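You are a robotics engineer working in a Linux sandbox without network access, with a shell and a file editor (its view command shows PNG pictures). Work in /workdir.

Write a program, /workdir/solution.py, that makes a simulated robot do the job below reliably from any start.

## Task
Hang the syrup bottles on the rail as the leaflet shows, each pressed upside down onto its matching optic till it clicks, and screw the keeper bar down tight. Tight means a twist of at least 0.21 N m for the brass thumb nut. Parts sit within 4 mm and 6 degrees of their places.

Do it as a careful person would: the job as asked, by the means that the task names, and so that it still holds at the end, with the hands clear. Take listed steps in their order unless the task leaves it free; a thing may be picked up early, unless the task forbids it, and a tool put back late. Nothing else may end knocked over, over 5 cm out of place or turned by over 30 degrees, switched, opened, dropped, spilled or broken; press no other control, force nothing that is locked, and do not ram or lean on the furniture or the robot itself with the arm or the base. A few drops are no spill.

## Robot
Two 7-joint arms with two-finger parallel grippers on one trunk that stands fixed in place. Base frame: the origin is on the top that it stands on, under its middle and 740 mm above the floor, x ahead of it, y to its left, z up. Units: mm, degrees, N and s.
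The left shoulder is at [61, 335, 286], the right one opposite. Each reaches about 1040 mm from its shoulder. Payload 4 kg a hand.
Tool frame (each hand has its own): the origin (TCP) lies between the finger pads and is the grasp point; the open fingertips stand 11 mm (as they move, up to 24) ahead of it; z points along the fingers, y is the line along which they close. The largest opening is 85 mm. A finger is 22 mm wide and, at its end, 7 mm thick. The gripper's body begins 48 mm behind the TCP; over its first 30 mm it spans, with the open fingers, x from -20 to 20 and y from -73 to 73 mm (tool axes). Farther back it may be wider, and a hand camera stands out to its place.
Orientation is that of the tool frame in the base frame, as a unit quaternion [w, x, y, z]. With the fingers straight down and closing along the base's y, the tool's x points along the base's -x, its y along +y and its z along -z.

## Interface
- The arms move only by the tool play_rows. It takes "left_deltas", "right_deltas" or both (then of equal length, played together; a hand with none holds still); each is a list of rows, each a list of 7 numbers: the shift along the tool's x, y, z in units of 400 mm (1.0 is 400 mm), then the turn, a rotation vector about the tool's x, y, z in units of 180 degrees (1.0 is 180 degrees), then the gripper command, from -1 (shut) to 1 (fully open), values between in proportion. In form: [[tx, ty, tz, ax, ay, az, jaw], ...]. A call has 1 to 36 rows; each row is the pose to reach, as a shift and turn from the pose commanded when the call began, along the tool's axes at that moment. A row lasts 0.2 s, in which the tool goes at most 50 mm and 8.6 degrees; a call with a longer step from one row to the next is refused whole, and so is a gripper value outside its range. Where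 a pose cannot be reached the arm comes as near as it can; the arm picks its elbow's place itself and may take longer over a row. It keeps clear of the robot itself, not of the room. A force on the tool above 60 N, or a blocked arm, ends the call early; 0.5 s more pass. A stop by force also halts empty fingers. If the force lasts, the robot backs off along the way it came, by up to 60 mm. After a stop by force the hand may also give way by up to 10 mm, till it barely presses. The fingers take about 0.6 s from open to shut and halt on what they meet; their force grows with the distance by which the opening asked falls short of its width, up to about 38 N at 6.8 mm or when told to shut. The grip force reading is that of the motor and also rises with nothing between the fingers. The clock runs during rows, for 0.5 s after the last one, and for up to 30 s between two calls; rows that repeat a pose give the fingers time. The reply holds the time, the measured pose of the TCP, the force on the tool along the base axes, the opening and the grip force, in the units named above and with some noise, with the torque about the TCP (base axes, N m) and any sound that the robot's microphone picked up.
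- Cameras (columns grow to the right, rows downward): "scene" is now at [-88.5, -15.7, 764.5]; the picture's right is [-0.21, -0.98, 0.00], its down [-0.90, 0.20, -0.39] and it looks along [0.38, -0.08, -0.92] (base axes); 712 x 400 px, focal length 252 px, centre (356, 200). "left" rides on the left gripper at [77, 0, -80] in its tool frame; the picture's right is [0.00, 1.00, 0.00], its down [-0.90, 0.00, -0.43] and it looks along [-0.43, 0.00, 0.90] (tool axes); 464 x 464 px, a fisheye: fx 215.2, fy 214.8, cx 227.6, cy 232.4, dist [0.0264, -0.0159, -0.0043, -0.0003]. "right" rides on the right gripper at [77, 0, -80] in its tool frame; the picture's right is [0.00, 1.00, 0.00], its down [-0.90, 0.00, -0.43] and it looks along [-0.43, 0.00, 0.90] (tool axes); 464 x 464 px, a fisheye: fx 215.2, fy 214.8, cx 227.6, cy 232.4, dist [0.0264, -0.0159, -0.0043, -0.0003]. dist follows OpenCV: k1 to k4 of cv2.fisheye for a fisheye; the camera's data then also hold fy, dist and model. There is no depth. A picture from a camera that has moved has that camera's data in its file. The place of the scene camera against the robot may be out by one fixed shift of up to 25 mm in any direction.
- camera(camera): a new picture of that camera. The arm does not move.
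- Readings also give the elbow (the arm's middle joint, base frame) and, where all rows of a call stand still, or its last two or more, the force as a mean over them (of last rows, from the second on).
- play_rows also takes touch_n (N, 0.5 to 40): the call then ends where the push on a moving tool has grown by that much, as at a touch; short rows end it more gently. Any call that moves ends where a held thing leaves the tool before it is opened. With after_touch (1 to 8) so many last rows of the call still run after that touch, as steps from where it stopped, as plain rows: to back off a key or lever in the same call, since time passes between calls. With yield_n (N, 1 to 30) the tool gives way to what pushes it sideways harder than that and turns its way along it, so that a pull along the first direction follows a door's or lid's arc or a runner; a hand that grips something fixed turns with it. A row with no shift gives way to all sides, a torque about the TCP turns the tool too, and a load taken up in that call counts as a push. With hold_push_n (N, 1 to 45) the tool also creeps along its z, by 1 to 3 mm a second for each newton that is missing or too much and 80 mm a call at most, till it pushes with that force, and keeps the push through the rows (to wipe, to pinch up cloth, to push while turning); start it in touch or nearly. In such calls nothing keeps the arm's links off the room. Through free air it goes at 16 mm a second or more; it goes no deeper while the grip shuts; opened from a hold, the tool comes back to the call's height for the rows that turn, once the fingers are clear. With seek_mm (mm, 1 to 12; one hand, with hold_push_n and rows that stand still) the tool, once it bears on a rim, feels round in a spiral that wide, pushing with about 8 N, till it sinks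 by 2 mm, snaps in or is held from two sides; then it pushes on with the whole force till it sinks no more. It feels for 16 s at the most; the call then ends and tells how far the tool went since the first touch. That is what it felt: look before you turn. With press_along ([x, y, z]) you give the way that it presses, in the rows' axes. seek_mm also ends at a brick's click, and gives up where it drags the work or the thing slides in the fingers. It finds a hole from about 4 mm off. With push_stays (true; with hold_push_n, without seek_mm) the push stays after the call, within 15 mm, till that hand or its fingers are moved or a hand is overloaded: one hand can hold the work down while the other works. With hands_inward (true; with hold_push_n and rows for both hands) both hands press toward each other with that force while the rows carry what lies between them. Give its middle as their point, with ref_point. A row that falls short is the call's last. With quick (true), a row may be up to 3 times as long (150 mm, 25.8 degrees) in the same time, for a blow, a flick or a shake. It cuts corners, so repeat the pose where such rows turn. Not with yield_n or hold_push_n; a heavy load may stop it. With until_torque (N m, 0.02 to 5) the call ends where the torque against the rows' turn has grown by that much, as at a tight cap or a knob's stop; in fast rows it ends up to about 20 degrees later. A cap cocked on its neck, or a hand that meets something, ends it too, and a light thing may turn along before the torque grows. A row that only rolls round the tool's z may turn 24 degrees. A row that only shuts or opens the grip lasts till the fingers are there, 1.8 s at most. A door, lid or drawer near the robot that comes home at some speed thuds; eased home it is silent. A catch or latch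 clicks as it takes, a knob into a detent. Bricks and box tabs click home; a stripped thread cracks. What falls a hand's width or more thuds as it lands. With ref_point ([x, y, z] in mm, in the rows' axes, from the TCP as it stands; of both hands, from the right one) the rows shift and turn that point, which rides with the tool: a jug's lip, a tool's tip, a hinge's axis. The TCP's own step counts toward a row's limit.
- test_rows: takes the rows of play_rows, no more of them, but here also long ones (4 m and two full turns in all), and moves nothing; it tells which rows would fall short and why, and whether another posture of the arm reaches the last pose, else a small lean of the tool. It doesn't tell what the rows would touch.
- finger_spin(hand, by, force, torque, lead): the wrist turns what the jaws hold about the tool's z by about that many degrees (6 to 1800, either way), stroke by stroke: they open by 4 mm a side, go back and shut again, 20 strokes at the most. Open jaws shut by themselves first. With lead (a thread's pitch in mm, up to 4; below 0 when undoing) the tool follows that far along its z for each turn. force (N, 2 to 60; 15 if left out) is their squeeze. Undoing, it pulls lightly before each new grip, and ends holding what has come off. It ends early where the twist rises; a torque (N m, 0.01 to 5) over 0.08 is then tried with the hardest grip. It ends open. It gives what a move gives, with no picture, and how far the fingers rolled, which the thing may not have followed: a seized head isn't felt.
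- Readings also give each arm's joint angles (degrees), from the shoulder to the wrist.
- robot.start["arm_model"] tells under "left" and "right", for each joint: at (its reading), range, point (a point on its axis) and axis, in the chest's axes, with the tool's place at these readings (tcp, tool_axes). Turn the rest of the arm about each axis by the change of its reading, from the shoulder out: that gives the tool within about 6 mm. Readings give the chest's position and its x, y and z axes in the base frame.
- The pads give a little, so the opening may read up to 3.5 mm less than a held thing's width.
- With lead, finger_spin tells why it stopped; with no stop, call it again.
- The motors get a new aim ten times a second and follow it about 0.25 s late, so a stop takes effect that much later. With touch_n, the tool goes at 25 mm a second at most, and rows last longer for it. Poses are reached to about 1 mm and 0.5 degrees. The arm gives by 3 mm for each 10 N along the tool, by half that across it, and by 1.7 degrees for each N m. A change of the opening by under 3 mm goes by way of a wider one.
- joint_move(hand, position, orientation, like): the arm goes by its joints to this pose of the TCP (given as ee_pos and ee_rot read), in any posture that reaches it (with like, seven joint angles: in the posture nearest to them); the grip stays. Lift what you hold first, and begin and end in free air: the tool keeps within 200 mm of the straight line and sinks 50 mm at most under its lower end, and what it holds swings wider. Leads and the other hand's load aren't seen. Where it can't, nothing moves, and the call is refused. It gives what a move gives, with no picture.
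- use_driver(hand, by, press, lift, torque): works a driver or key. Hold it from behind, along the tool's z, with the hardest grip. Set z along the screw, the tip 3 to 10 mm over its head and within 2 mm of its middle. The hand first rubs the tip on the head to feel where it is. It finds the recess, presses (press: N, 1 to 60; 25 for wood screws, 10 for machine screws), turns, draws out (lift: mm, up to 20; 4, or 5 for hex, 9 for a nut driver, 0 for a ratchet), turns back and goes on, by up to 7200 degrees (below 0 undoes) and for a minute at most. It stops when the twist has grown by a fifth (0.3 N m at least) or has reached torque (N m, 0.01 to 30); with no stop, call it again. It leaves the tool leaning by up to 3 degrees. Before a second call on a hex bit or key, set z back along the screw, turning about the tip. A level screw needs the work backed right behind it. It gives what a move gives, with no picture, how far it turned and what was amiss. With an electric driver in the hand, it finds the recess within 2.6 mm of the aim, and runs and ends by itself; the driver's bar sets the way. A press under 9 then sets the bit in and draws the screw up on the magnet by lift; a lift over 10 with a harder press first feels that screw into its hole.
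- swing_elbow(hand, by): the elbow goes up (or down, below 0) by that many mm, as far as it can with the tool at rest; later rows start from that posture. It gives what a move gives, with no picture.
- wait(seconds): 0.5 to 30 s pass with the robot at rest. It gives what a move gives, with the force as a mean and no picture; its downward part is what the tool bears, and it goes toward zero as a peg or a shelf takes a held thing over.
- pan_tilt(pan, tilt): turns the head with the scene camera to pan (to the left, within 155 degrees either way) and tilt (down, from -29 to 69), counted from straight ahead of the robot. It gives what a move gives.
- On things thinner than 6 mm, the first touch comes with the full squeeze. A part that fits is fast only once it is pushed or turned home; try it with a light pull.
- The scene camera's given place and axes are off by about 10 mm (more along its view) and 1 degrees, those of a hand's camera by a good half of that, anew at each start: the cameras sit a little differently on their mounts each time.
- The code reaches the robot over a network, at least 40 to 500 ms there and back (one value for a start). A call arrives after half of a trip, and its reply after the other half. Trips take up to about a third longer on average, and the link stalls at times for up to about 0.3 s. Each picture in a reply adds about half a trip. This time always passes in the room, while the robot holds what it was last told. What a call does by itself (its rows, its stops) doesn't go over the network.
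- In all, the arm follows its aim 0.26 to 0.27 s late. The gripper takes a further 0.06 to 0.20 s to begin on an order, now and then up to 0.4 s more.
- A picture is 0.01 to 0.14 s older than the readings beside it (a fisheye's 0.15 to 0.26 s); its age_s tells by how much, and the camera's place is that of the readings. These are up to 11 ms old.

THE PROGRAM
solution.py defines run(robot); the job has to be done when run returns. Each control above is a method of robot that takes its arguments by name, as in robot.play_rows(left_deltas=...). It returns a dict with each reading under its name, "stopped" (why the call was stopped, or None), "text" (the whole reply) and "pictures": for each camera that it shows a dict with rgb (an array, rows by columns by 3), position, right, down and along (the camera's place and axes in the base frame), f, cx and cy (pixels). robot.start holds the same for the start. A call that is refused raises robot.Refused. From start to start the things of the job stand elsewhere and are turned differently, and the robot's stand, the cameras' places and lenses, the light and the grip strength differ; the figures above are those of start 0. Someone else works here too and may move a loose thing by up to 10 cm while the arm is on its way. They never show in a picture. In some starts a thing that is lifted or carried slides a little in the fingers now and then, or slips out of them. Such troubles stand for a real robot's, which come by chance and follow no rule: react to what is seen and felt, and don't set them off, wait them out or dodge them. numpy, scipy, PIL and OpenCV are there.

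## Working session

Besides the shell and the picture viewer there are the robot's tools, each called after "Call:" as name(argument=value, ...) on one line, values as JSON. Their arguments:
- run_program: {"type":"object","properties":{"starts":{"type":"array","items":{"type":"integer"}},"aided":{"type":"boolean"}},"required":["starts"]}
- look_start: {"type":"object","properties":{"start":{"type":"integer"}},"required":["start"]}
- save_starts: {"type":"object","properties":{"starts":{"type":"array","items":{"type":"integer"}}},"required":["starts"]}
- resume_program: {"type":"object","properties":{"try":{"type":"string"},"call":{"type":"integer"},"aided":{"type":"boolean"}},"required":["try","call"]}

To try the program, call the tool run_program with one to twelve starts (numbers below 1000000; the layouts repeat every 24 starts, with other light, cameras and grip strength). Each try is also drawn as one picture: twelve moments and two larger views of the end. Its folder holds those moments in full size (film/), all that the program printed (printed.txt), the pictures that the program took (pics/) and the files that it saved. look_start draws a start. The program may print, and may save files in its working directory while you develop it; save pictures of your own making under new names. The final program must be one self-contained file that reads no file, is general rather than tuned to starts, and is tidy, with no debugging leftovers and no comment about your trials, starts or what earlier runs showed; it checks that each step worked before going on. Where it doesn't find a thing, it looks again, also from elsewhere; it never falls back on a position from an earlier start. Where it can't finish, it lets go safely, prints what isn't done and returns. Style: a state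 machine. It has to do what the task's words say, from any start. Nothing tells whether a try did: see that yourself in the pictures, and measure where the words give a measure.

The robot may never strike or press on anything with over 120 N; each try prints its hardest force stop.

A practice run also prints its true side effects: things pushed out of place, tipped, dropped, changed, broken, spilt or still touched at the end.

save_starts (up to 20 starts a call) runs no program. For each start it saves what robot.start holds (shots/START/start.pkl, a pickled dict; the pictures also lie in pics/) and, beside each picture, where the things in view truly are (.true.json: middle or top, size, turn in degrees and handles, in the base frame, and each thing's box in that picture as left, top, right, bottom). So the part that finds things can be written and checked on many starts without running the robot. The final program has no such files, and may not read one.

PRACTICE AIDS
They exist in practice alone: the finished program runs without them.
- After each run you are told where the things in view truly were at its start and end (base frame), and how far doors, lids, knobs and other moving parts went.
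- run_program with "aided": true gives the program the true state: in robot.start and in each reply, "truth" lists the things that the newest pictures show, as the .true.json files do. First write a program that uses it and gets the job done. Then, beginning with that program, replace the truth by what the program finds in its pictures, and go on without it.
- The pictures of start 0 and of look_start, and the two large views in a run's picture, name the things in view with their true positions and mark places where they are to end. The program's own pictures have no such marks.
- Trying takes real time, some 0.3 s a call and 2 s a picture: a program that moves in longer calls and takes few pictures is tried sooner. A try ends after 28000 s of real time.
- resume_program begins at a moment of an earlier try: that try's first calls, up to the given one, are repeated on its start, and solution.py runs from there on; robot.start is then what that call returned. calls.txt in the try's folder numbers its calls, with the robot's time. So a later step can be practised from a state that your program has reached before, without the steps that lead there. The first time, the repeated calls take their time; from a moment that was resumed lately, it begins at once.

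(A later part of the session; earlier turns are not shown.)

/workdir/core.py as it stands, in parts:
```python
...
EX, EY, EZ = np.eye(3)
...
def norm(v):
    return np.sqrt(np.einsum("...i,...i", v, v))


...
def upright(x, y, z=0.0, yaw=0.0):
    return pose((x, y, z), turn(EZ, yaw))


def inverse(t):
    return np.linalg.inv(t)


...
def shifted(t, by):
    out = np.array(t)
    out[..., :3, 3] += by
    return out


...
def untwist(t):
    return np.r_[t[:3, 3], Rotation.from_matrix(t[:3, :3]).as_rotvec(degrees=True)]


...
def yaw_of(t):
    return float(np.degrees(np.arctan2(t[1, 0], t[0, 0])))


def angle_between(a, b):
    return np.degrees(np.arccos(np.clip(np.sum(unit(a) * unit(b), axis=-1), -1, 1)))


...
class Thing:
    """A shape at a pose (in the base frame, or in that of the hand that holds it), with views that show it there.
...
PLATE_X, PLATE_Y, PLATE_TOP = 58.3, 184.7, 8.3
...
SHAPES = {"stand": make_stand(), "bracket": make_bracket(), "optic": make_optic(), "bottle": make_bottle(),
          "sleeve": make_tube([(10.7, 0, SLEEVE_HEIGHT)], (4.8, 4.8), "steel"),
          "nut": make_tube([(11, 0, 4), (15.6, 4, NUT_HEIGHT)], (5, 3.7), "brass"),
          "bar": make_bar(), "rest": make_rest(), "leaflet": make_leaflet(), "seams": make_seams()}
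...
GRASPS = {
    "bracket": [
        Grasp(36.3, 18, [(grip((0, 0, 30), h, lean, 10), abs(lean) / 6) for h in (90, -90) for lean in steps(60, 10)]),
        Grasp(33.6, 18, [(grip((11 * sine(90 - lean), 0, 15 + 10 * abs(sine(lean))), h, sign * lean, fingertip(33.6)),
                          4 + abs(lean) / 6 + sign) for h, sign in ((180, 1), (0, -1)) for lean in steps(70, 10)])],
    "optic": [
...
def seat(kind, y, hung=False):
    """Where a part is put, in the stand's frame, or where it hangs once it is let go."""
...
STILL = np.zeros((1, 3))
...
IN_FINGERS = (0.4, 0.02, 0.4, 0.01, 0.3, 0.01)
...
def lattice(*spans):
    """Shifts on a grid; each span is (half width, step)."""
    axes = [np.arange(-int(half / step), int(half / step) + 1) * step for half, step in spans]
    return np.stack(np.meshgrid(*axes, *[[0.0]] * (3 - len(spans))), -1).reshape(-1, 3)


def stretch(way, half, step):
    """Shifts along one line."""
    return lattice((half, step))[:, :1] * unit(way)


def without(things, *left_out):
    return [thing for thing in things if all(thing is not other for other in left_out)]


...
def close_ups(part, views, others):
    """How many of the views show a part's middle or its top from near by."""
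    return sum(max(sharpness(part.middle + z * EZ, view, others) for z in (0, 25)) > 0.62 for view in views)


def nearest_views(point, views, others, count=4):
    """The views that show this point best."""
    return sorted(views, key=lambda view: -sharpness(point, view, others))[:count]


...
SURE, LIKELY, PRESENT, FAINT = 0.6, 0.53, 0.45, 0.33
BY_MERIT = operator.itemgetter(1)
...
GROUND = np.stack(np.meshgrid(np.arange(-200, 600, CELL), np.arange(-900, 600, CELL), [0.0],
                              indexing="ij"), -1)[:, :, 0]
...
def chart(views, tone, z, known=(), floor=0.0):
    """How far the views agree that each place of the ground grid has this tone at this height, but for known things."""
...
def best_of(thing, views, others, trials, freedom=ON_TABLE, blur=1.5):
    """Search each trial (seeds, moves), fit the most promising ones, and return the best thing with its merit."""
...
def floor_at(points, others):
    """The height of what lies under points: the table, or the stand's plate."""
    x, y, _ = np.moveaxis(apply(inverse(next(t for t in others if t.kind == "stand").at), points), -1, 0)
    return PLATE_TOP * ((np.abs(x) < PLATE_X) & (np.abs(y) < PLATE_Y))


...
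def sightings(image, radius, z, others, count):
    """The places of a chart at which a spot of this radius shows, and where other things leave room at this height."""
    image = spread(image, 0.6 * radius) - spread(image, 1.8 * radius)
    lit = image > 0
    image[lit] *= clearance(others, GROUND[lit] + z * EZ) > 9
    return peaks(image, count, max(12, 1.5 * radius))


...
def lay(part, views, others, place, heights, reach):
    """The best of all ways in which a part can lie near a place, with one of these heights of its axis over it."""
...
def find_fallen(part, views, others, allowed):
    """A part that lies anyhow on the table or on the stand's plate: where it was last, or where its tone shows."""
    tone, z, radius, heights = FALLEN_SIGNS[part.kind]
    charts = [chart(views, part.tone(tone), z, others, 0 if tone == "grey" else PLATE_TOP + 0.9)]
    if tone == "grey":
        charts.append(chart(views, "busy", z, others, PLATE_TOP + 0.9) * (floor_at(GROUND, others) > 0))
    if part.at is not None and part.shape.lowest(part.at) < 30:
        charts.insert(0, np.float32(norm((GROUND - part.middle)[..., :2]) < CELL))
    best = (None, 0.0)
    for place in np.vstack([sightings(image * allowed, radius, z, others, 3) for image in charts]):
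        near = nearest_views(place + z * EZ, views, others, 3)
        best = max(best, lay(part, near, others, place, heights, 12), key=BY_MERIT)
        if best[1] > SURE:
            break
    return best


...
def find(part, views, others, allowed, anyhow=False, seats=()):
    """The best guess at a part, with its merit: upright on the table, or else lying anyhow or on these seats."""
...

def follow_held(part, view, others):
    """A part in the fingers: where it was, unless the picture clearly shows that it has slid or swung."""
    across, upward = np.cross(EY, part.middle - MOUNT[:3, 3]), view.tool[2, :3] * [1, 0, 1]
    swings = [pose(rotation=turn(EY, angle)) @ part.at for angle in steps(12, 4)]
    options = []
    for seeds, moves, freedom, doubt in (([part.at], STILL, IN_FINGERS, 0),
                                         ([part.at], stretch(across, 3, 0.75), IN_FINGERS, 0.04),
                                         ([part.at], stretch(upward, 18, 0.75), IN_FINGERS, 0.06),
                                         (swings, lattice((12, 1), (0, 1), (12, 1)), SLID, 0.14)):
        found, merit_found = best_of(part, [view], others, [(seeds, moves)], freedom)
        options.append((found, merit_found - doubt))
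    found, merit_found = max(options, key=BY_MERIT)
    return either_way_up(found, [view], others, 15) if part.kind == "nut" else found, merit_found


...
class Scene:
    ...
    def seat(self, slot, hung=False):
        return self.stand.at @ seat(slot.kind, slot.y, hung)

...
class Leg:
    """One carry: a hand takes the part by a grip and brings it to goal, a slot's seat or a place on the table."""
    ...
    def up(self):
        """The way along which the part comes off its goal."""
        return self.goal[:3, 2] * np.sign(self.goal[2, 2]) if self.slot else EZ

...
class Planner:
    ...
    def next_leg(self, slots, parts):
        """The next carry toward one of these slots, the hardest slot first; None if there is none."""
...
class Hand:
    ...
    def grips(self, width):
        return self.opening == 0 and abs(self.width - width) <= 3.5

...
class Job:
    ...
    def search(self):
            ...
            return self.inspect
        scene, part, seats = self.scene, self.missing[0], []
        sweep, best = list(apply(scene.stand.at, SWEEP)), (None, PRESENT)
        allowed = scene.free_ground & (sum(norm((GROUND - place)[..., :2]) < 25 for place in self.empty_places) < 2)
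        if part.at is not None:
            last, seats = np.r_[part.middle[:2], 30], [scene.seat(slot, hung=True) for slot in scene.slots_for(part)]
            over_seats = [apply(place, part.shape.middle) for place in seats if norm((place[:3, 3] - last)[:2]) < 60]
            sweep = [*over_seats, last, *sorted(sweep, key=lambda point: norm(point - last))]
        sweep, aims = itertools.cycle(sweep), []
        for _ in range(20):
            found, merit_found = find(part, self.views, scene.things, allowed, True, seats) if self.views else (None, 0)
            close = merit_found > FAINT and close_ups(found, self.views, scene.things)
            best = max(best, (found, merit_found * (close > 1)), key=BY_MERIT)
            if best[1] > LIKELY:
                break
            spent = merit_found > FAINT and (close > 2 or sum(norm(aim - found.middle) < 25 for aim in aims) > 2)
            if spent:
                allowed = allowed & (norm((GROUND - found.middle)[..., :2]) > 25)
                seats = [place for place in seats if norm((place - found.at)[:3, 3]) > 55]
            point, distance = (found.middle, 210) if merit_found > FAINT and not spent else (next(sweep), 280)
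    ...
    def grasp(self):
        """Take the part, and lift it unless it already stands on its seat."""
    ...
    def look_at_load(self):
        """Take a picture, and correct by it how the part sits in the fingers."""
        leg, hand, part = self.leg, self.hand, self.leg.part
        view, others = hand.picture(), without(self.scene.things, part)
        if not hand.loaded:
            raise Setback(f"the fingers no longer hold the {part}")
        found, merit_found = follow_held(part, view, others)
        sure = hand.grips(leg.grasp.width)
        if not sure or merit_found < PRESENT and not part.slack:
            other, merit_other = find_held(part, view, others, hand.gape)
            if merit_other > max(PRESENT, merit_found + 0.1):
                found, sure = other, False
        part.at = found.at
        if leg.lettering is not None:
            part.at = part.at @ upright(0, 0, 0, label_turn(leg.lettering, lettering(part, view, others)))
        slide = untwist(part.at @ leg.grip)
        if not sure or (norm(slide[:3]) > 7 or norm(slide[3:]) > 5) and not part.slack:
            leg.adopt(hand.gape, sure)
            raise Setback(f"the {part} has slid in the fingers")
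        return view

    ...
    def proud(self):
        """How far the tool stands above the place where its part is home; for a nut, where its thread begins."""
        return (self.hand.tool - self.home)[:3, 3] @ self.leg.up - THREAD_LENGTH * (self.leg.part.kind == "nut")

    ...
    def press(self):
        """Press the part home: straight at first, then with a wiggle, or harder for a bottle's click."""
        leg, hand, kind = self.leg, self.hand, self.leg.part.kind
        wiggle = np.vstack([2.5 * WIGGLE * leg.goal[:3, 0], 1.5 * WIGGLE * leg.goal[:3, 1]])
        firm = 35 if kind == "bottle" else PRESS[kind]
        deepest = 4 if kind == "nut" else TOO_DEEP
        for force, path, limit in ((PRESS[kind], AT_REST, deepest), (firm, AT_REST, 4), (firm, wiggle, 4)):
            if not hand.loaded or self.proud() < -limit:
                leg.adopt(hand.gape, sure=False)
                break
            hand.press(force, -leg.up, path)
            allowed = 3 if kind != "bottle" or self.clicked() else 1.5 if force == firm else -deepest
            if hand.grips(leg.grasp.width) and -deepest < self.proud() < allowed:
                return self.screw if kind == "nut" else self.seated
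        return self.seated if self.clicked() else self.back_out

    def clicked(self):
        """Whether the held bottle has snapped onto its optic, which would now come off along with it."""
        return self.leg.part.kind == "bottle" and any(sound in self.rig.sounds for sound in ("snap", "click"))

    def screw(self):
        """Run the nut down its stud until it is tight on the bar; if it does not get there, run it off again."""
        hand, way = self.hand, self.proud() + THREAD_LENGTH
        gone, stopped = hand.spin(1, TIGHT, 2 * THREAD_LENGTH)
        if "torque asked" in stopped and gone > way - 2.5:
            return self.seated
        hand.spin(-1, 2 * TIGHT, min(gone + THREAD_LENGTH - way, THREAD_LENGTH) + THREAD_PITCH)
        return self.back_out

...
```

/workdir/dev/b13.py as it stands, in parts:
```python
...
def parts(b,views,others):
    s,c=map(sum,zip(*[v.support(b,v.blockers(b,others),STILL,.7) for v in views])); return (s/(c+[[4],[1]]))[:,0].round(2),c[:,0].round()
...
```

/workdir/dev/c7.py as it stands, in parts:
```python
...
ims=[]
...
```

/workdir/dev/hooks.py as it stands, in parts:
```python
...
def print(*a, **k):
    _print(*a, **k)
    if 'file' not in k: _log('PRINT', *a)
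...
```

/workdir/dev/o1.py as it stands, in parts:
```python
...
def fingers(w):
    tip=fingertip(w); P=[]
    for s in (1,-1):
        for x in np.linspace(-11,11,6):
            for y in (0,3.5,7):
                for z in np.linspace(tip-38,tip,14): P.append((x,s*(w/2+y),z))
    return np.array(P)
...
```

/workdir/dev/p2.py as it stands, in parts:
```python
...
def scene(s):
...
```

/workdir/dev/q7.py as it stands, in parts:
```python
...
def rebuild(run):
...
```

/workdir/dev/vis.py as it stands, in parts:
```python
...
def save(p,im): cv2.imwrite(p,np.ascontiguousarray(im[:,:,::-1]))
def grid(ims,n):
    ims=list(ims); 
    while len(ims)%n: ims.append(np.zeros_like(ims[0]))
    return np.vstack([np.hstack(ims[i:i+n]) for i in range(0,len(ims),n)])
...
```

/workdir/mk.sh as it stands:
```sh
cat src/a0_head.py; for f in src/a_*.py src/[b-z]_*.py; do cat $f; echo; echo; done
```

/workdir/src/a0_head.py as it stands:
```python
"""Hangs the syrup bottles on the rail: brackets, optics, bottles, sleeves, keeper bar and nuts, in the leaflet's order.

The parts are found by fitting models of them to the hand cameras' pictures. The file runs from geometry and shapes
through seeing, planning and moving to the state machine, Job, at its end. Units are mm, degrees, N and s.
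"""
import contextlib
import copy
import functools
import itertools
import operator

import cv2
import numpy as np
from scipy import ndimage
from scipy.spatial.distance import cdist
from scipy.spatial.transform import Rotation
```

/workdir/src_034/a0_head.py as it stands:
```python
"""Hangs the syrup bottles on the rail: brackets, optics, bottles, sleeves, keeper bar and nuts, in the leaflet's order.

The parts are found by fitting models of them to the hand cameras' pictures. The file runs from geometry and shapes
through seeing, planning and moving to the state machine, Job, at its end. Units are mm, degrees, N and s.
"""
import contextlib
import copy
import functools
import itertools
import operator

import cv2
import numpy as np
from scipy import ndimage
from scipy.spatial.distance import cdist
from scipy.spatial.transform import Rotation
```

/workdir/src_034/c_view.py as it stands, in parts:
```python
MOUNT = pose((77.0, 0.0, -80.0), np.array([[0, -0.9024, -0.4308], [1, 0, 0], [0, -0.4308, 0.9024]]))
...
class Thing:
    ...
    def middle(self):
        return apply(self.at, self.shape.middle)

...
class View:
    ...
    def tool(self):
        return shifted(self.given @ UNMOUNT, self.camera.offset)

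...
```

View /workdir/v/a.png

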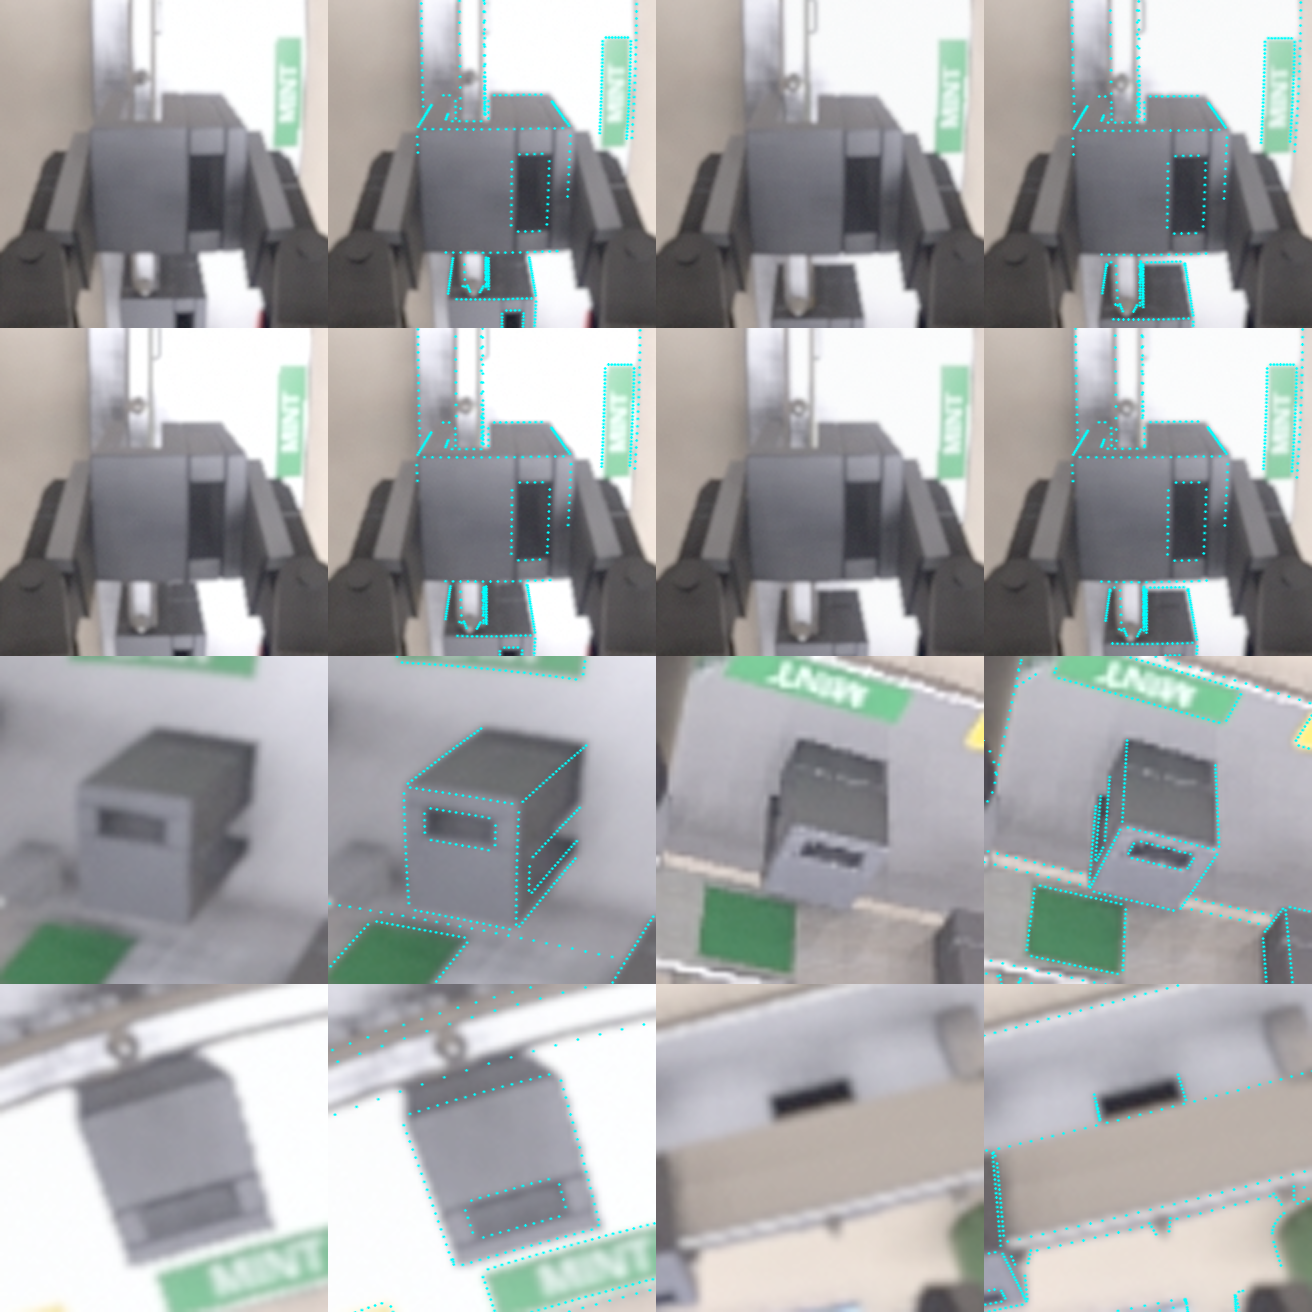

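```bash
cd /workdir; export OMP_NUM_THREADS=1 OPENBLAS_NUM_THREADS=1; sed -n '/    def clear/,/^$/p;/    def tone/,/^$/p;/"busy"/p' src/c_view.py
cat > dev/q8.py <<'EOF'
from dev.q7 import *
j,S,C,P=rebuild('034_start105')
B=sorted([p for p in S.parts if p.kind=='bracket'],key=lambda b:b.middle[0]); b=B[0]
for p,s in zip(B[1:],[s for s in S.slots[:3] if s.y<1]): p.at=S.seat(s); s.part=p
S.parts.remove(b); O=S.things
if __name__=='__main__':
    g=GRASPS['bracket'][0].grips[8]; b.hand='left'
    for i in (20,22,25):
        v=lv(P[i],C,37.5); b.at=inverse(g); across=np.cross(EY,b.middle-MOUNT[:3,3])
        f,m=best_of(b,[v],O,[([b.at],stretch(across,3,.75))],IN_FINGERS); f,m=best_of(b,[v],O,[([f.at],STILL)],IN_FINGERS); print(i,'wrong',m,untwist(f.at@g))
        for pr in (4,6,8,12):
            f2,m2=best_of(b,[v],O,[([shifted(f.at,-pr*v.tool[2,:3])],lattice((2,.5),(0,1),(2,.5)))],IN_FINGERS); print('   lower',pr,m2,untwist(f2.at@g))
    b.hand=None; b.at=upright(200,-170,120,0); W=[lv(P[i],C) for i in range(29,38)]; ims=[]
    for n in (1,6,8):
        vs=W[:n]; charts=[chart(vs,'grey',30,O,0),chart(vs,'busy',30,O,PLATE_TOP+.9)*(floor_at(GROUND,O)>0),chart(vs,'grey',38)]
        for c in charts:
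            print(n,sightings(c*S.free_ground,16,30,O,5)[:,:2].tolist()); ims.append(V.up(np.dstack([np.uint8(255*c[70:125,115:215].clip(0,1))]*3),4))
        for pl in sightings(charts[1]*S.free_ground,16,30,O,3):
            f,m=lay(b,nearest_views(pl+30*EZ,vs,O,3),O,pl,(21,),12); print('     lay',pl,f and f.middle,m)
        f,m=lay(b,nearest_views(np.array([183,-170,30.]),vs,O,3),O,np.array([183,-170,0.]),(21,),12); print('   true',f and f.middle,m)
        f,m=find(b,vs,O,S.free_ground,True,[S.seat(S.slots[0])]); print('  find',f.middle,m)
    V.save('v/a.png',V.grid(ims,3))
EOF
python -m dev.q8
```

```text
    def tone(self, name):
        return self.colour if name == "own" else name

    def clear(self, things, floor):
        """One at the pixels that show the plane at this height, zero at the rim and where it is hidden."""
        size, eye = self.rgb.shape[1::-1], self.eye
        offset = (np.stack(np.meshgrid(*[np.arange(2, n, 4) for n in size]), -1) - self.centre) / self.focal
        rays = np.dstack([unit(offset) * np.sin(norm(offset))[..., None], np.cos(norm(offset))]) @ eye[:3, :3].T
        ground = eye[:3, 3] + rays * (eye[2, 3] - floor) / np.maximum(-rays[..., 2:], 0.1)
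        seen = self.in_sight(ground.reshape(-1, 3), [self.screen, *things]).reshape(rays.shape[:2])
        return cv2.resize(cv2.erode(np.float32(seen), None), size)

    def tones(self):
        """For each named tone, how far each pixel has it, from 0 to 255."""
        (r, b), grey = self.hues, self.rgb.mean(2, dtype=np.float32)
        level = cv2.GaussianBlur(grey + 4, (0, 0), 0.6)
        light = level / (np.float32(cv2.medianBlur(np.uint8(grey), 61)) + 4)
        tones = {"green": ramp(r, -0.06, -0.25) * ramp(b, 0.02, -0.1),
                 "yellow": ramp(b, -0.33, -0.55) * ramp(r, -0.2, -0.05) * ramp(r, 0.6, 0.45),
                 "red": ramp(r, 0.25, 0.45) * ramp(b / np.maximum(r, 0.1), -0.9, -0.5),
                 "blue": ramp(b, 0.08, 0.2) * ramp(r, -0.15, -0.35),
                 "dark": ramp(light, 0.8, 0.55)}
        tones["vivid"] = np.max([tones[colour] for colour in COLOURS], axis=0)
        tones["plain"] = 1 - np.maximum(tones["vivid"], tones["blue"])
        tones["grey"] = tones["plain"] * ramp(b - r - self.camera.table_hue, 0.05, 0.15)
        tones["white"] = np.maximum(tones["grey"] * ramp(light, 0.9, 1.08), tones["plain"] * ramp(light, 1.02, 1.1))
        tones["dull"] = 1 - tones["white"]
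        tones["steel"] = np.maximum(tones["white"], tones["grey"] * ramp(light, 0.6, 0.8))
        tones["brass"] = np.maximum(tones["yellow"], ramp(light, 1.0, 1.08))
        slope = np.hypot(*[norm(np.float32(g)) for g in self.gradients(0.7)]) / 64
        tones["busy"] = cv2.erode(tones["plain"], None, iterations=2) * ramp(slope, 1.5, 5)
        tones["busy"] = cv2.erode(tones["plain"], None, iterations=2) * ramp(slope, 1.5, 5)
        shiny = np.float32(np.maximum(tones["steel"], tones["brass"]))
        rings = [cv2.circle(np.zeros((2 * n + 1,) * 2, np.uint8), (n, n), n, 1) for n in (3, 4, 5, 7, 9, 12, 16)]
        tones["bore"] = np.max([ramp(level / cv2.erode(level, ring), 0.95, 0.8)
                                * ramp(cv2.filter2D(shiny, -1, ring / ring.sum()), 0.2, 0.6) for ring in rings], axis=0)
        return {name: np.uint8(255 * tone) for name, tone in tones.items()}

    def tone(self, name, pixels):
        return sample(self.tones[name], pixels) / 255

20 wrong 0.6511020118862975 [ 1.42  0.    1.38 -0.   -0.07  0.  ]
   lower 4 0.6902997346736084 [-0.66 -0.01  4.79 -0.    0.15  0.  ]
   lower 6 0.6895514960389011 [-0.91 -0.02  5.08 -0.    0.15  0.  ]
   lower 8 0.6704855446410336 [-2.22 -0.03  6.57 -0.    0.04  0.  ]
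   lower 12 0.5787989637497495 [-4.81 -0.05 10.51  0.    0.05  0.  ]
22 wrong 0.6773718199439194 [ 1.33  0.    1.61 -0.   -0.21  0.  ]
   lower 4 0.7127442174719971 [-0.86  0.    4.92 -0.   -0.07  0.  ]
   lower 6 0.7139641442137437 [-1.35 -0.    5.41 -0.    0.02  0.  ]
   lower 8 0.689111220187945 [-2.46 -0.    6.83 -0.   -0.06  0.  ]
   lower 12 0.6086579254093827 [-4.92 -0.01 10.66 -0.    0.02  0.  ]
25 wrong 0.6501133325115528 [ 1.42  0.    1.2   0.   -0.14 -0.  ]
   lower 4 0.6944163275461996 [-0.89  0.01  4.98 -0.   -0.02  0.  ]
   lower 6 0.693345199780673 [-1.55  0.01  5.72 -0.    0.06 -0.  ]
   lower 8 0.6838556926706083 [-2.23  0.01  6.47 -0.    0.03 -0.  ]
   lower 12 0.6046687404177594 [-4.79  0.01 10.29  0.    0.06 -0.  ]
1 [[248.0, -836.0], [180.0, -836.0]]
1 [[180.0, -324.0], [172.0, -192.0], [224.0, -404.0], [148.0, -408.0], [160.0, -76.0]]
1 [[-92.0, 64.0], [232.0, -384.0], [252.0, -812.0], [100.0, -228.0], [-128.0, -348.0]]
     lay [ 180. -324.    0.] [ 166.49 -323.57   26.4 ] 0.15094723658077003
     lay [ 172. -192.    0.] [ 185.32 -176.69   26.69] 0.2772060013633862
     lay [ 224. -404.    0.] None 0.0
   true [ 183.5  -169.83   28.59] 0.4976526770247202
  find [ 232.71 -860.01   18.05] 0.44013907416458264
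6 [[460.0, -876.0], [468.0, -212.0], [284.0, -876.0], [180.0, -828.0], [-160.0, 368.0]]
6 [[172.0, -192.0], [180.0, -324.0], [148.0, -404.0], [180.0, -144.0], [160.0, -76.0]]
6 [[-92.0, 64.0], [196.0, -64.0], [364.0, -380.0], [-16.0, -388.0], [400.0, -132.0]]
     lay [ 172. -192.    0.] [ 181.6  -176.73   26.46] 0.2415649396922509
     lay [ 180. -324.    0.] [ 168.28 -338.64   27.07] 0.13007099368359182
     lay [ 148. -404.    0.] None 0.0
   true [ 183.33 -169.65   28.59] 0.536901180930807
  find [ 480.37 -235.67   21.  ] 0.559408827113768
8 [[152.0, 372.0], [460.0, -876.0], [464.0, 164.0], [456.0, 136.0], [280.0, -876.0]]
8 [[224.0, -392.0], [136.0, -400.0], [132.0, -140.0], [132.0, -300.0], [220.0, -156.0]]
8 [[460.0, 176.0], [188.0, 228.0], [-92.0, 64.0], [456.0, -876.0], [76.0, 392.0]]
     lay [ 224. -392.    0.] None 0.0
     lay [ 136. -400.    0.] None 0.0
     lay [ 132. -140.    0.] [ 141.38 -145.07   27.04] 0.26216844759501845
   true [ 183.34 -169.6    28.62] 0.5879725516766708
  find [ 471.21 -885.     20.66] 0.38734204734903344
```

View /workdir/v/a.png

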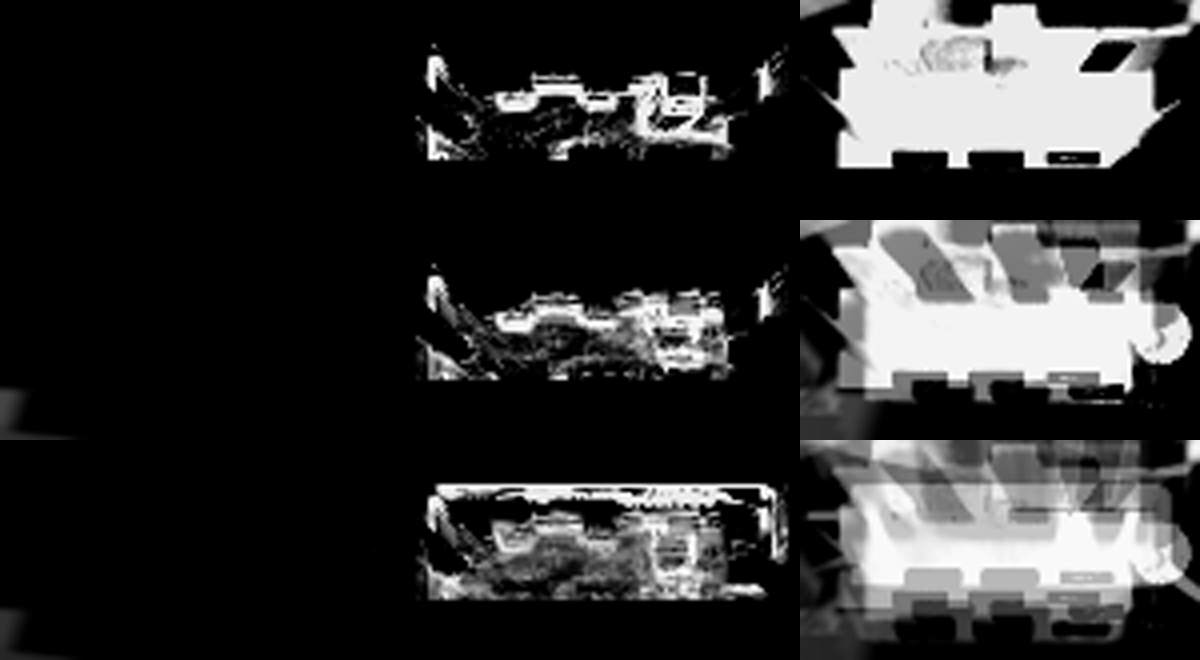

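```bash
cd /workdir; export OMP_NUM_THREADS=1 OPENBLAS_NUM_THREADS=1
cat > dev/e1.py <<'EOF'
from dev.ed import *
sub('i_find','''        best = max(best, lay(part, near, others, place, heights, 12), key=BY_MERIT)
''','''        reach = 30 if tone == "grey" and floor_at(place, others) else 12
        best = max(best, lay(part, near, others, place, heights, reach), key=BY_MERIT)
''')
sub('p_job','''        sweep, aims = itertools.cycle(sweep), []
''','''        sweep, aims, hint = itertools.cycle(sweep), [], part
''')
sub('p_job','''            found, merit_found = find(part, self.views, scene.things, allowed, True, seats) if self.views else (None, 0)
''','''            found, merit_found = find(hint, self.views, scene.things, allowed, True, seats) if self.views else (None, 0)
            hint = found if merit_found > PRESENT else part
''')
sub('p_job','''        found, merit_found = follow_held(part, view, others)
        sure = hand.grips(leg.grasp.width)
''','''        sure = hand.grips(leg.grasp.width)
        if sure and is_end_on(part):
            return view
        found, merit_found = follow_held(part, view, others)
''')
sub('i_find','''def follow_held(''','''def is_end_on(part):
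    """Whether the hand's camera looks down the neck of a held bottle, which tells nothing of how it sits."""
    return part.kind == "bottle" and angle_between(MOUNT[:3, 3] - part.middle, part.at[:3, 2]) < 10


def follow_held(''')
sub('p_job','''        return self.seated if self.clicked() else self.back_out
''','''        return self.seated if self.clicked() or self.slid_home() else self.back_out
''')
sub('p_job','''    def screw(self):
''','''    def slid_home(self):
        """Whether a part that seems to stand proud is home after all, since it has slid down in the fingers."""
        leg, hand, part = self.leg, self.hand, self.leg.part
        if part.kind in ("bottle", "nut") or not hand.grips(leg.grasp.width) or not 0 < self.proud() < 10:
            return False
        view, others = hand.picture(), without(self.scene.things, part)
        lower = shifted(part.at, -self.proud() * leg.up @ hand.tool[:3, :3])
        as_thought, as_felt = (best_of(part, [view], others, [([at], lattice((1, 0.5), (0, 1), (1, 0.5)))], IN_FINGERS)[1]
                               for at in (part.at, lower))
        return as_felt > max(as_thought - 0.01, PRESENT)

    def screw(self):
''')
sub('p_job','''        as_thought, as_felt = (best_of(part, [view], others, [([at], lattice((1, 0.5), (0, 1), (1, 0.5)))], IN_FINGERS)[1]
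                               for at in (part.at, lower))
''','''        moves = lattice((1, 0.5), (0, 1), (1, 0.5))
        as_thought, as_felt = (best_of(part, [view], others, [([at], moves)], IN_FINGERS)[1] for at in (part.at, lower))
''')
EOF
python -m dev.e1; sh mk.sh > core.py; python dev/lint.py core.py
cat > dev/q9.py <<'EOF'
from dev.q8 import *
g=GRASPS['bottle'][1]
print([(round(float(angle_between(MOUNT[:3,3]-t.middle,t.at[:3,2]))),bool(is_end_on(t))) for t in [Thing('bottle',SHAPES['bottle'],inverse(x)) for x in g.grips[:7]]], any(is_end_on(Thing('bottle',SHAPES['bottle'],inverse(x))) for x in GRASPS['bottle'][0].grips))
G=GRASPS['bracket'][0]; g=G.grips[8]; b.hand='left'; S.parts.append(b)
class H:
    def __init__(s,v): s.v,s.tool=v,v.tool
    def grips(s,w): return True
    def picture(s): return s.v
def test(v,b,G,g,slot):
    j.hand=H(v); j.leg=Leg(b,b.hand,G,g,S.seat(slot),slot); out=[]
    for pr in (3.2,4,6,8,9.5):
        j.home=shifted(v.tool,-pr*EZ); out.append(bool(j.slid_home()))
    return out
for i in (21,22,25,27):
    v=lv(P[i],C,37.5); b.at=inverse(g); across=np.cross(EY,b.middle-MOUNT[:3,3])
    b.at=best_of(b,[v],O,[([b.at],stretch(across,3,.75))],IN_FINGERS)[0].at; print(i,'slid, unnoticed',test(v,b,G,g,S.slots[0]))
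    b.at=shifted(inverse(g),[-1.4,0,5.4]); print(i,'as thought',test(v,b,G,g,S.slots[0]))
for i,sl in ((10,2),(14,1)):
    v=lv(P[i],C,35); G=GRASPS['bracket'][1]; b.hand='right'; slot=[s for s in S.slots[:3] if abs(S.seat(s)[1,3]-v.tool[1,3])<20][0]; S.parts.remove(slot.part)
    g=min(G.grips,key=lambda x:norm(untwist(inverse(v.tool)@S.seat(slot)@x)[3:])); b.at=inverse(g); b.at=follow_held(b,v,without(S.things,b))[0].at
    print(i,untwist(b.at@g),'as thought',test(v,b,G,g,slot)); S.parts.append(slot.part)
S.parts.remove(b); b.hand=None; b.at=upright(200,-170,120,0)
for ids in ([29],[29,34],[29,36],[34],[36],[29,34,36]):
    t=time.time(); vs=[lv(P[i],C) for i in ids]; f,m=find(b,vs,O,S.free_ground,True,[S.seat(S.slots[0])]); print(ids,f.middle,round(m,2),f.at[:3,2],yaw_of(f.at),close_ups(f,vs,O),round(time.time()-t,1))
    if ids==[29]: h=f
f,m=find(h,vs,O,S.free_ground,True,[S.seat(S.slots[0])]); print('hint',f.middle,m,f.at[:3,2],yaw_of(f.at))
S.parts.append(f); leg=j.planner.next_leg(S.next_slots,[f]); print(leg and (leg.hand,str(leg.slot)))
EOF
python -m dev.q9
```

```text
undefined set()
unused []
long lines 0 max 120
[(70, False), (55, False), (40, False), (27, False), (13, False), (0, True), (13, False)] False
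21 slid, unnoticed [True, True, True, True, False]
21 as thought [False, False, False, False, False]
22 slid, unnoticed [True, True, True, False, False]
22 as thought [False, False, False, False, False]
25 slid, unnoticed [True, True, True, True, False]
25 as thought [False, False, False, False, False]
27 slid, unnoticed [True, True, True, False, False]
27 as thought [False, False, False, False, False]
10 [-4.38 -0.    2.96  0.   10.44 -0.  ] as thought [True, False, False, False, False]
14 [ 0.11  0.   -0.08 -0.   -0.03  0.  ] as thought [False, False, False, False, False]
[29] [ 183.16 -169.51   28.12] 0.5 [ 0.01 -0.    1.  ] -0.3617306130037702 1 5.9
[29, 34] [ 480.37 -235.67   21.  ] 0.56 [ 0.24  0.   -0.97] -89.8698970082493 0 13.3
[29, 36] [ 471.36 -449.45   18.26] 0.38 [ 0.49 -0.87  0.02] 132.60695479075062 0 9.5
[34] [ 183.97 -169.33   29.21] 0.58 [ 0.01 -0.01  1.  ] -0.46125534826271947 1 6.3
[36] [ 158.1  -140.98   75.82] 0.48 [ 0.02 -0.03  1.  ] -0.39954892681214715 1 5.9
[29, 34, 36] [ 470.   -448.77   18.21] 0.35 [0.91 0.41 0.01] 164.55730956075723 0 11.2
hint [ 183.31 -169.6    28.59] 0.588146786198124 [ 0.01 -0.01  1.  ] -0.4710757055607696
('right', 'None')
```

```bash
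cd /workdir; export OMP_NUM_THREADS=1 OPENBLAS_NUM_THREADS=1; python -m dev.q6 034_start124 | sed -n '36,56p'
```

```text
35 322_left.png [225.1 372.5 293.8] [-0.32  0.56 -0.77] [-0.38  0.66  0.64]
36 328_left.png [244.1 340.5 195. ] [-0.32  0.55 -0.77] [-0.39  0.66  0.64]
37 334_left.png [ 182.9 -144.5  195.3] [-0.32 -0.27 -0.91] [ 0.69  0.58 -0.42]
38 338_left.png [246.9 437.7 195.1] [-0.26 -0.22 -0.94] [ 0.72  0.61 -0.34]
39 341_left.png [222.  477.4 195.3] [-0.07 -0.41 -0.91] [ 0.16  0.89 -0.42]
40 350_right.png [219.8 331.9 196. ] [-0.07  0.42 -0.9 ] [ 0.16 -0.89 -0.43]
41 360_left.png [265.7 380.2  74.9] [-0.91  0.4  -0.14] [-0.13  0.06  0.99]
42 374_left.png [ 160.1 -176.3  228.1] [-0.92 -0.34  0.19] [-0.18 -0.05 -0.98]
43 378_left.png [ 163.2 -176.1  215.8] [-0.92 -0.33  0.19] [-0.18 -0.04 -0.98]
44 391_left.png [ 214.6 -154.9  163.9] [-0.92 -0.34  0.19] [-0.18 -0.06 -0.98]
45 396_left.png [336.3 190.9 209.1] [ 0. -0. -1.] [ 0.95 -0.32  0.  ]
46 405_left.png [321.2 320.3 194. ] [-0.  0. -1.] [0. 1. 0.]
47 411_left.png [320.2 320.  208.5] [ 0.01 -0.   -1.  ] [ 0.  1. -0.]
48 415_left.png [378.7 367.6 195.1] [-0.33 -0.27 -0.91] [ 0.69  0.59 -0.42]
49 425_right.png [263.2 271.7 196. ] [ 0.32  0.27 -0.91] [-0.7  -0.58 -0.42]
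50 437_left.png [322.4 382.9  74.9] [-0.01 -0.99 -0.14] [-0.   -0.14  0.99]
51 447_left.png [160.1 -87.8 228.6] [-0.85 -0.5   0.18] [-0.17 -0.07 -0.98]
52 450_left.png [161.9 -89.  214.7] [-0.85 -0.5   0.18] [-0.17 -0.07 -0.98]
53 461_left.png [211.4 -57.3 164.1] [-0.85 -0.49  0.19] [-0.18 -0.07 -0.98]
54 468_left.png [ 31.6 134.2 205. ] [-0.07  0.33 -0.94] [ 0.2  -0.92 -0.34]
55 479_left.png [224.  381.6 193.2] [-0.3  -0.16 -0.94] [ 0.81  0.47 -0.34]
```

```bash
cd /workdir; ls; cat mk.sh; grep -n "lean < -30" -B12 -A8 src/g_grasp.py; grep -n "def search" -A60 src/*.py | head -100
```

```text
core.py
dev
dev.sh
lg
lgn
log.txt
mk.sh
pics
res.sh
runs
shots
solution.py
src
src_021
src_022
src_023
src_024
src_028
src_030
src_032
src_034
start0
tru.py
v
cat src/a0_head.py; for f in src/a_*.py src/[b-z]_*.py; do cat $f; echo; echo; done
29-        Grasp(36.3, 18, [(grip((0, 0, 30), h, lean, 10), abs(lean) / 6) for h in (90, -90) for lean in steps(60, 10)]),
30-        Grasp(33.6, 18, [(grip((11 * sine(90 - lean), 0, 15 + 10 * abs(sine(lean))), h, sign * lean, fingertip(33.6)),
31-                          4 + abs(lean) / 6 + sign) for h, sign in ((180, 1), (0, -1)) for lean in steps(70, 10)])],
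32-    "optic": [
33-        Grasp(41.4, 18, [(grip((0, 0, 58), h + turned, lean, 5), abs(lean) / 8 + abs(turned) / 5 + extra)
34-                         for h, extra in ((180, 0), (0, 2)) for turned in steps(30, 10) for lean in steps(60, 15)
35-                         if abs(turned) + abs(lean) / 2 < 33]),
36-        Grasp(41.4, 18, [(grip((0, 0, 58), h + turned, lean, 5), abs(lean) / 8 + abs(turned) / 8)
37-                         for h in (180, 0) for turned in (-45, -25, 25, 45) for lean in steps(60, 15)], seats=False)],
38-    "bottle": [
39-        Grasp(48.8, 24, [(grip((0, 0, z), 180 + turned, lean, 3), (90 - lean) / 5 + abs(turned) / 8 + (z - 66) / 6)
40-                         for z in (66, 84) for turned in steps(50, 10) for lean in (88, 82, 76)]),
41:        Grasp(26.2, 22, [(grip((0, 0, 139), h, lean, 10), abs(lean) / 5 + 12 * (lean < -30))
42-                         for h in range(0, 360, 30) for lean in steps(60, 20)], seats=False)],
43-    "sleeve": [
44-        Grasp(21.4, 22, [(grip((0, 0, 32), h, lean, 10), abs(lean) / 5)
45-                         for h in range(0, 360, 30) for lean in steps(45, 15)])],
46-    "nut": [
47-        Grasp(31.5, 20, [(grip((0, 0, 3), h, 0, fingertip(31.5)), 0) for h in range(0, 360, 15)]),
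48-        Grasp(31.5, 20, [(grip((0, 0, 3 + 11 * abs(sine(lean))), h, lean, fingertip(31.5)), abs(lean) / 5)
49-                         for h in range(0, 360, 30) for lean in (-35, -20, 20, 35)], seats=False)],
src/h_fit.py:32:def search(thing, views, others, seeds, moves, blur=1.2):
src/h_fit.py-33-    """The best pose among the seeds and their moves, and how well the views bear it out, from 0 to 1."""
src/h_fit.py-34-    slack = norm(moves).max() + max(norm(apply(seed, thing.shape.middle) - apply(seeds[0], thing.shape.middle))
src/h_fit.py-35-                                    for seed in seeds)
src/h_fit.py-36-    blockers = [view.blockers(thing.moved(seeds[0]), without(others, thing), slack) for view in views]
src/h_fit.py-37-    merits = []
src/h_fit.py-38-    for seed in seeds:
src/h_fit.py-39-        sums, counts = map(sum, zip(*[view.support(thing.moved(seed), near, moves, blur)
src/h_fit.py-40-                                      for view, near in zip(views, blockers)]))
src/h_fit.py-41-        edges, patches = sums / (counts + [[4], [1]])
src/h_fit.py-42-        merits.append(0.6 * edges + 0.4 * patches if thing.shape.patches else edges)
src/h_fit.py-43-    i, j = np.unravel_index(np.argmax(merits), (len(seeds), len(moves)))
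src/h_fit.py-44-    return shifted(seeds[i], moves[j]), float(merits[i][j])
src/h_fit.py-45-
src/h_fit.py-46-
src/h_fit.py-47-def merit(thing, views, others):
src/h_fit.py-48-    return search(thing, views, others, [thing.at], STILL, 0.7)[1]
src/h_fit.py-49-
src/h_fit.py-50-
src/h_fit.py-51-def outline(thing, views, others):
src/h_fit.py-52-    """How far the pictures show a thing's edges, from 0 to 1."""
src/h_fit.py-53-    sums, counts = map(sum, zip(*[view.support(thing, view.blockers(thing, others), STILL, 0.7) for view in views]))
src/h_fit.py-54-    return float(sums[0, 0] / (counts[0, 0] + 4))
src/h_fit.py-55-
src/h_fit.py-56-
src/h_fit.py-57-def explained(thing, views, others, moves=STILL):
src/h_fit.py-58-    """How much of the pictures' edges a thing accounts for, less the edges that it claims in vain."""
src/h_fit.py-59-    supports = [view.support(thing, view.blockers(thing, others), moves, 0.7) for view in views]
src/h_fit.py-60-    return sum((sums[0] - 0.35 * counts[0]).max() for sums, counts in supports)
src/h_fit.py-61-
src/h_fit.py-62-
src/h_fit.py-63-def sharpness(point, view, others):
src/h_fit.py-64-    """The pixels to the millimetre with which a view shows this point, less for what hides it."""
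src/h_fit.py-65-    points = point + lattice((12, 12), (12, 12))
src/h_fit.py-66-    blockers = view.blockers(Thing("point", SHAPES["nut"], pose(point)), others)
src/h_fit.py-67-    return (view.in_sight(points, blockers).mean() + 0.01) * view.scale(point)
src/h_fit.py-68-
src/h_fit.py-69-
src/h_fit.py-70-def close_ups(part, views, others):
src/h_fit.py-71-    """How many of the views show a part's middle or its top from near by."""
src/h_fit.py-72-    return sum(max(sharpness(part.middle + z * EZ, view, others) for z in (0, 25)) > 0.62 for view in views)
src/h_fit.py-73-
src/h_fit.py-74-
src/h_fit.py-75-def nearest_views(point, views, others, count=4):
src/h_fit.py-76-    """The views that show this point best."""
src/h_fit.py-77-    return sorted(views, key=lambda view: -sharpness(point, view, others))[:count]
src/h_fit.py-78-
src/h_fit.py-79-
src/h_fit.py-80-def edge_terms(view, thing, others, reach):
src/h_fit.py-81-    """Edge misses in pixels, their weights, and how a twist of the thing or a change of the camera changes them."""
src/h_fit.py-82-    points, pixels, normals = view.edges(thing, view.blockers(thing, others))
src/h_fit.py-83-    if not len(points):
src/h_fit.py-84-        return np.zeros(0), np.zeros(0), np.zeros((0, 6)), np.zeros((0, 9))
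src/h_fit.py-85-    miss, weight = view.match(pixels, normals, reach)
src/h_fit.py-86-    p = apply(inverse(view.eye), points)
src/h_fit.py-87-    slope = np.column_stack([np.sum((view.lens(p + 0.01 * e) - pixels) * normals, 1) / 0.01 for e in np.eye(3)])
src/h_fit.py-88-    pivot, in_base = view.tool if thing.hand else thing.pivot, slope @ view.eye[:3, :3].T
src/h_fit.py-89-    own = in_base @ pivot[:3, :3]
src/h_fit.py-90-    return (miss, weight / (1 + (miss / (0.25 * reach)) ** 2),
src/h_fit.py-91-            np.hstack([own, np.radians(np.cross(apply(inverse(pivot), points), own))]),
src/h_fit.py-92-            -np.hstack([slope, np.radians(np.cross(p, slope)), in_base * (not thing.hand)]))
--
src/p_job.py:94:    def search(self):
src/p_job.py-95-        """Look for a missing part: close up wherever there is a hint of it, and else all over the table."""
src/p_job.py-96-        if self.ending or not self.missing + self.doubted:
src/p_job.py-97-            return self.choose
src/p_job.py-98-        if self.doubted:
src/p_job.py-99-            return self.inspect
src/p_job.py-100-        scene, part, seats = self.scene, self.missing[0], []
src/p_job.py-101-        sweep, best = list(apply(scene.stand.at, SWEEP)), (None, PRESENT)
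src/p_job.py-102-        allowed = scene.free_ground & (sum(norm((GROUND - place)[..., :2]) < 25 for place in self.empty_places) < 2)
src/p_job.py-103-        if part.at is not None:
src/p_job.py-104-            last, seats = np.r_[part.middle[:2], 30], [scene.seat(slot, hung=True) for slot in scene.slots_for(part)]
src/p_job.py-105-            over_seats = [apply(place, part.shape.middle) for place in seats if norm((place[:3, 3] - last)[:2]) < 60]
src/p_job.py-106-            sweep = [*over_seats, last, *sorted(sweep, key=lambda point: norm(point - last))]
src/p_job.py-107-        sweep, aims, hint = itertools.cycle(sweep), [], part
src/p_job.py-108-        for _ in range(20):
src/p_job.py-109-            found, merit_found = find(hint, self.views, scene.things, allowed, True, seats) if self.views else (None, 0)
src/p_job.py-110-            hint = found if merit_found > PRESENT else part
src/p_job.py-111-            close = merit_found > FAINT and close_ups(found, self.views, scene.things)
src/p_job.py-112-            best = max(best, (found, merit_found * (close > 1)), key=BY_MERIT)
src/p_job.py-113-            if best[1] > LIKELY:
src/p_job.py-114-                break
src/p_job.py-115-            spent = merit_found > FAINT and (close > 2 or sum(norm(aim - found.middle) < 25 for aim in aims) > 2)
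src/p_job.py-116-            if spent:
src/p_job.py-117-                allowed = allowed & (norm((GROUND - found.middle)[..., :2]) > 25)
src/p_job.py-118-                seats = [place for place in seats if norm((place - found.at)[:3, 3]) > 55]
src/p_job.py-119-            point, distance = (found.middle, 210) if merit_found > FAINT and not spent else (next(sweep), 280)
src/p_job.py-120-            aims.append(point)
src/p_job.py-121-            with contextlib.suppress(Refusal):
src/p_job.py-122-                self.views.append(self.pilot.look_at(point, distance, (-20, 0, 20), novelty(point, self.views)))
src/p_job.py-123-        if best[0] is None:
src/p_job.py-124-            raise GiveUp(f"the {part} was not found")
src/p_job.py-125-        self.enlist(part, best[0])
src/p_job.py-126-        return self.search
src/p_job.py-127-
src/p_job.py-128-    def track(self, part, view):
src/p_job.py-129-        """Correct a loose part's pose by a new picture. Returns whether it is still where it was."""
src/p_job.py-130-        others = without(self.scene.things, part)
src/p_job.py-131-        found, merit_found = follow_part(part, view, others)
```

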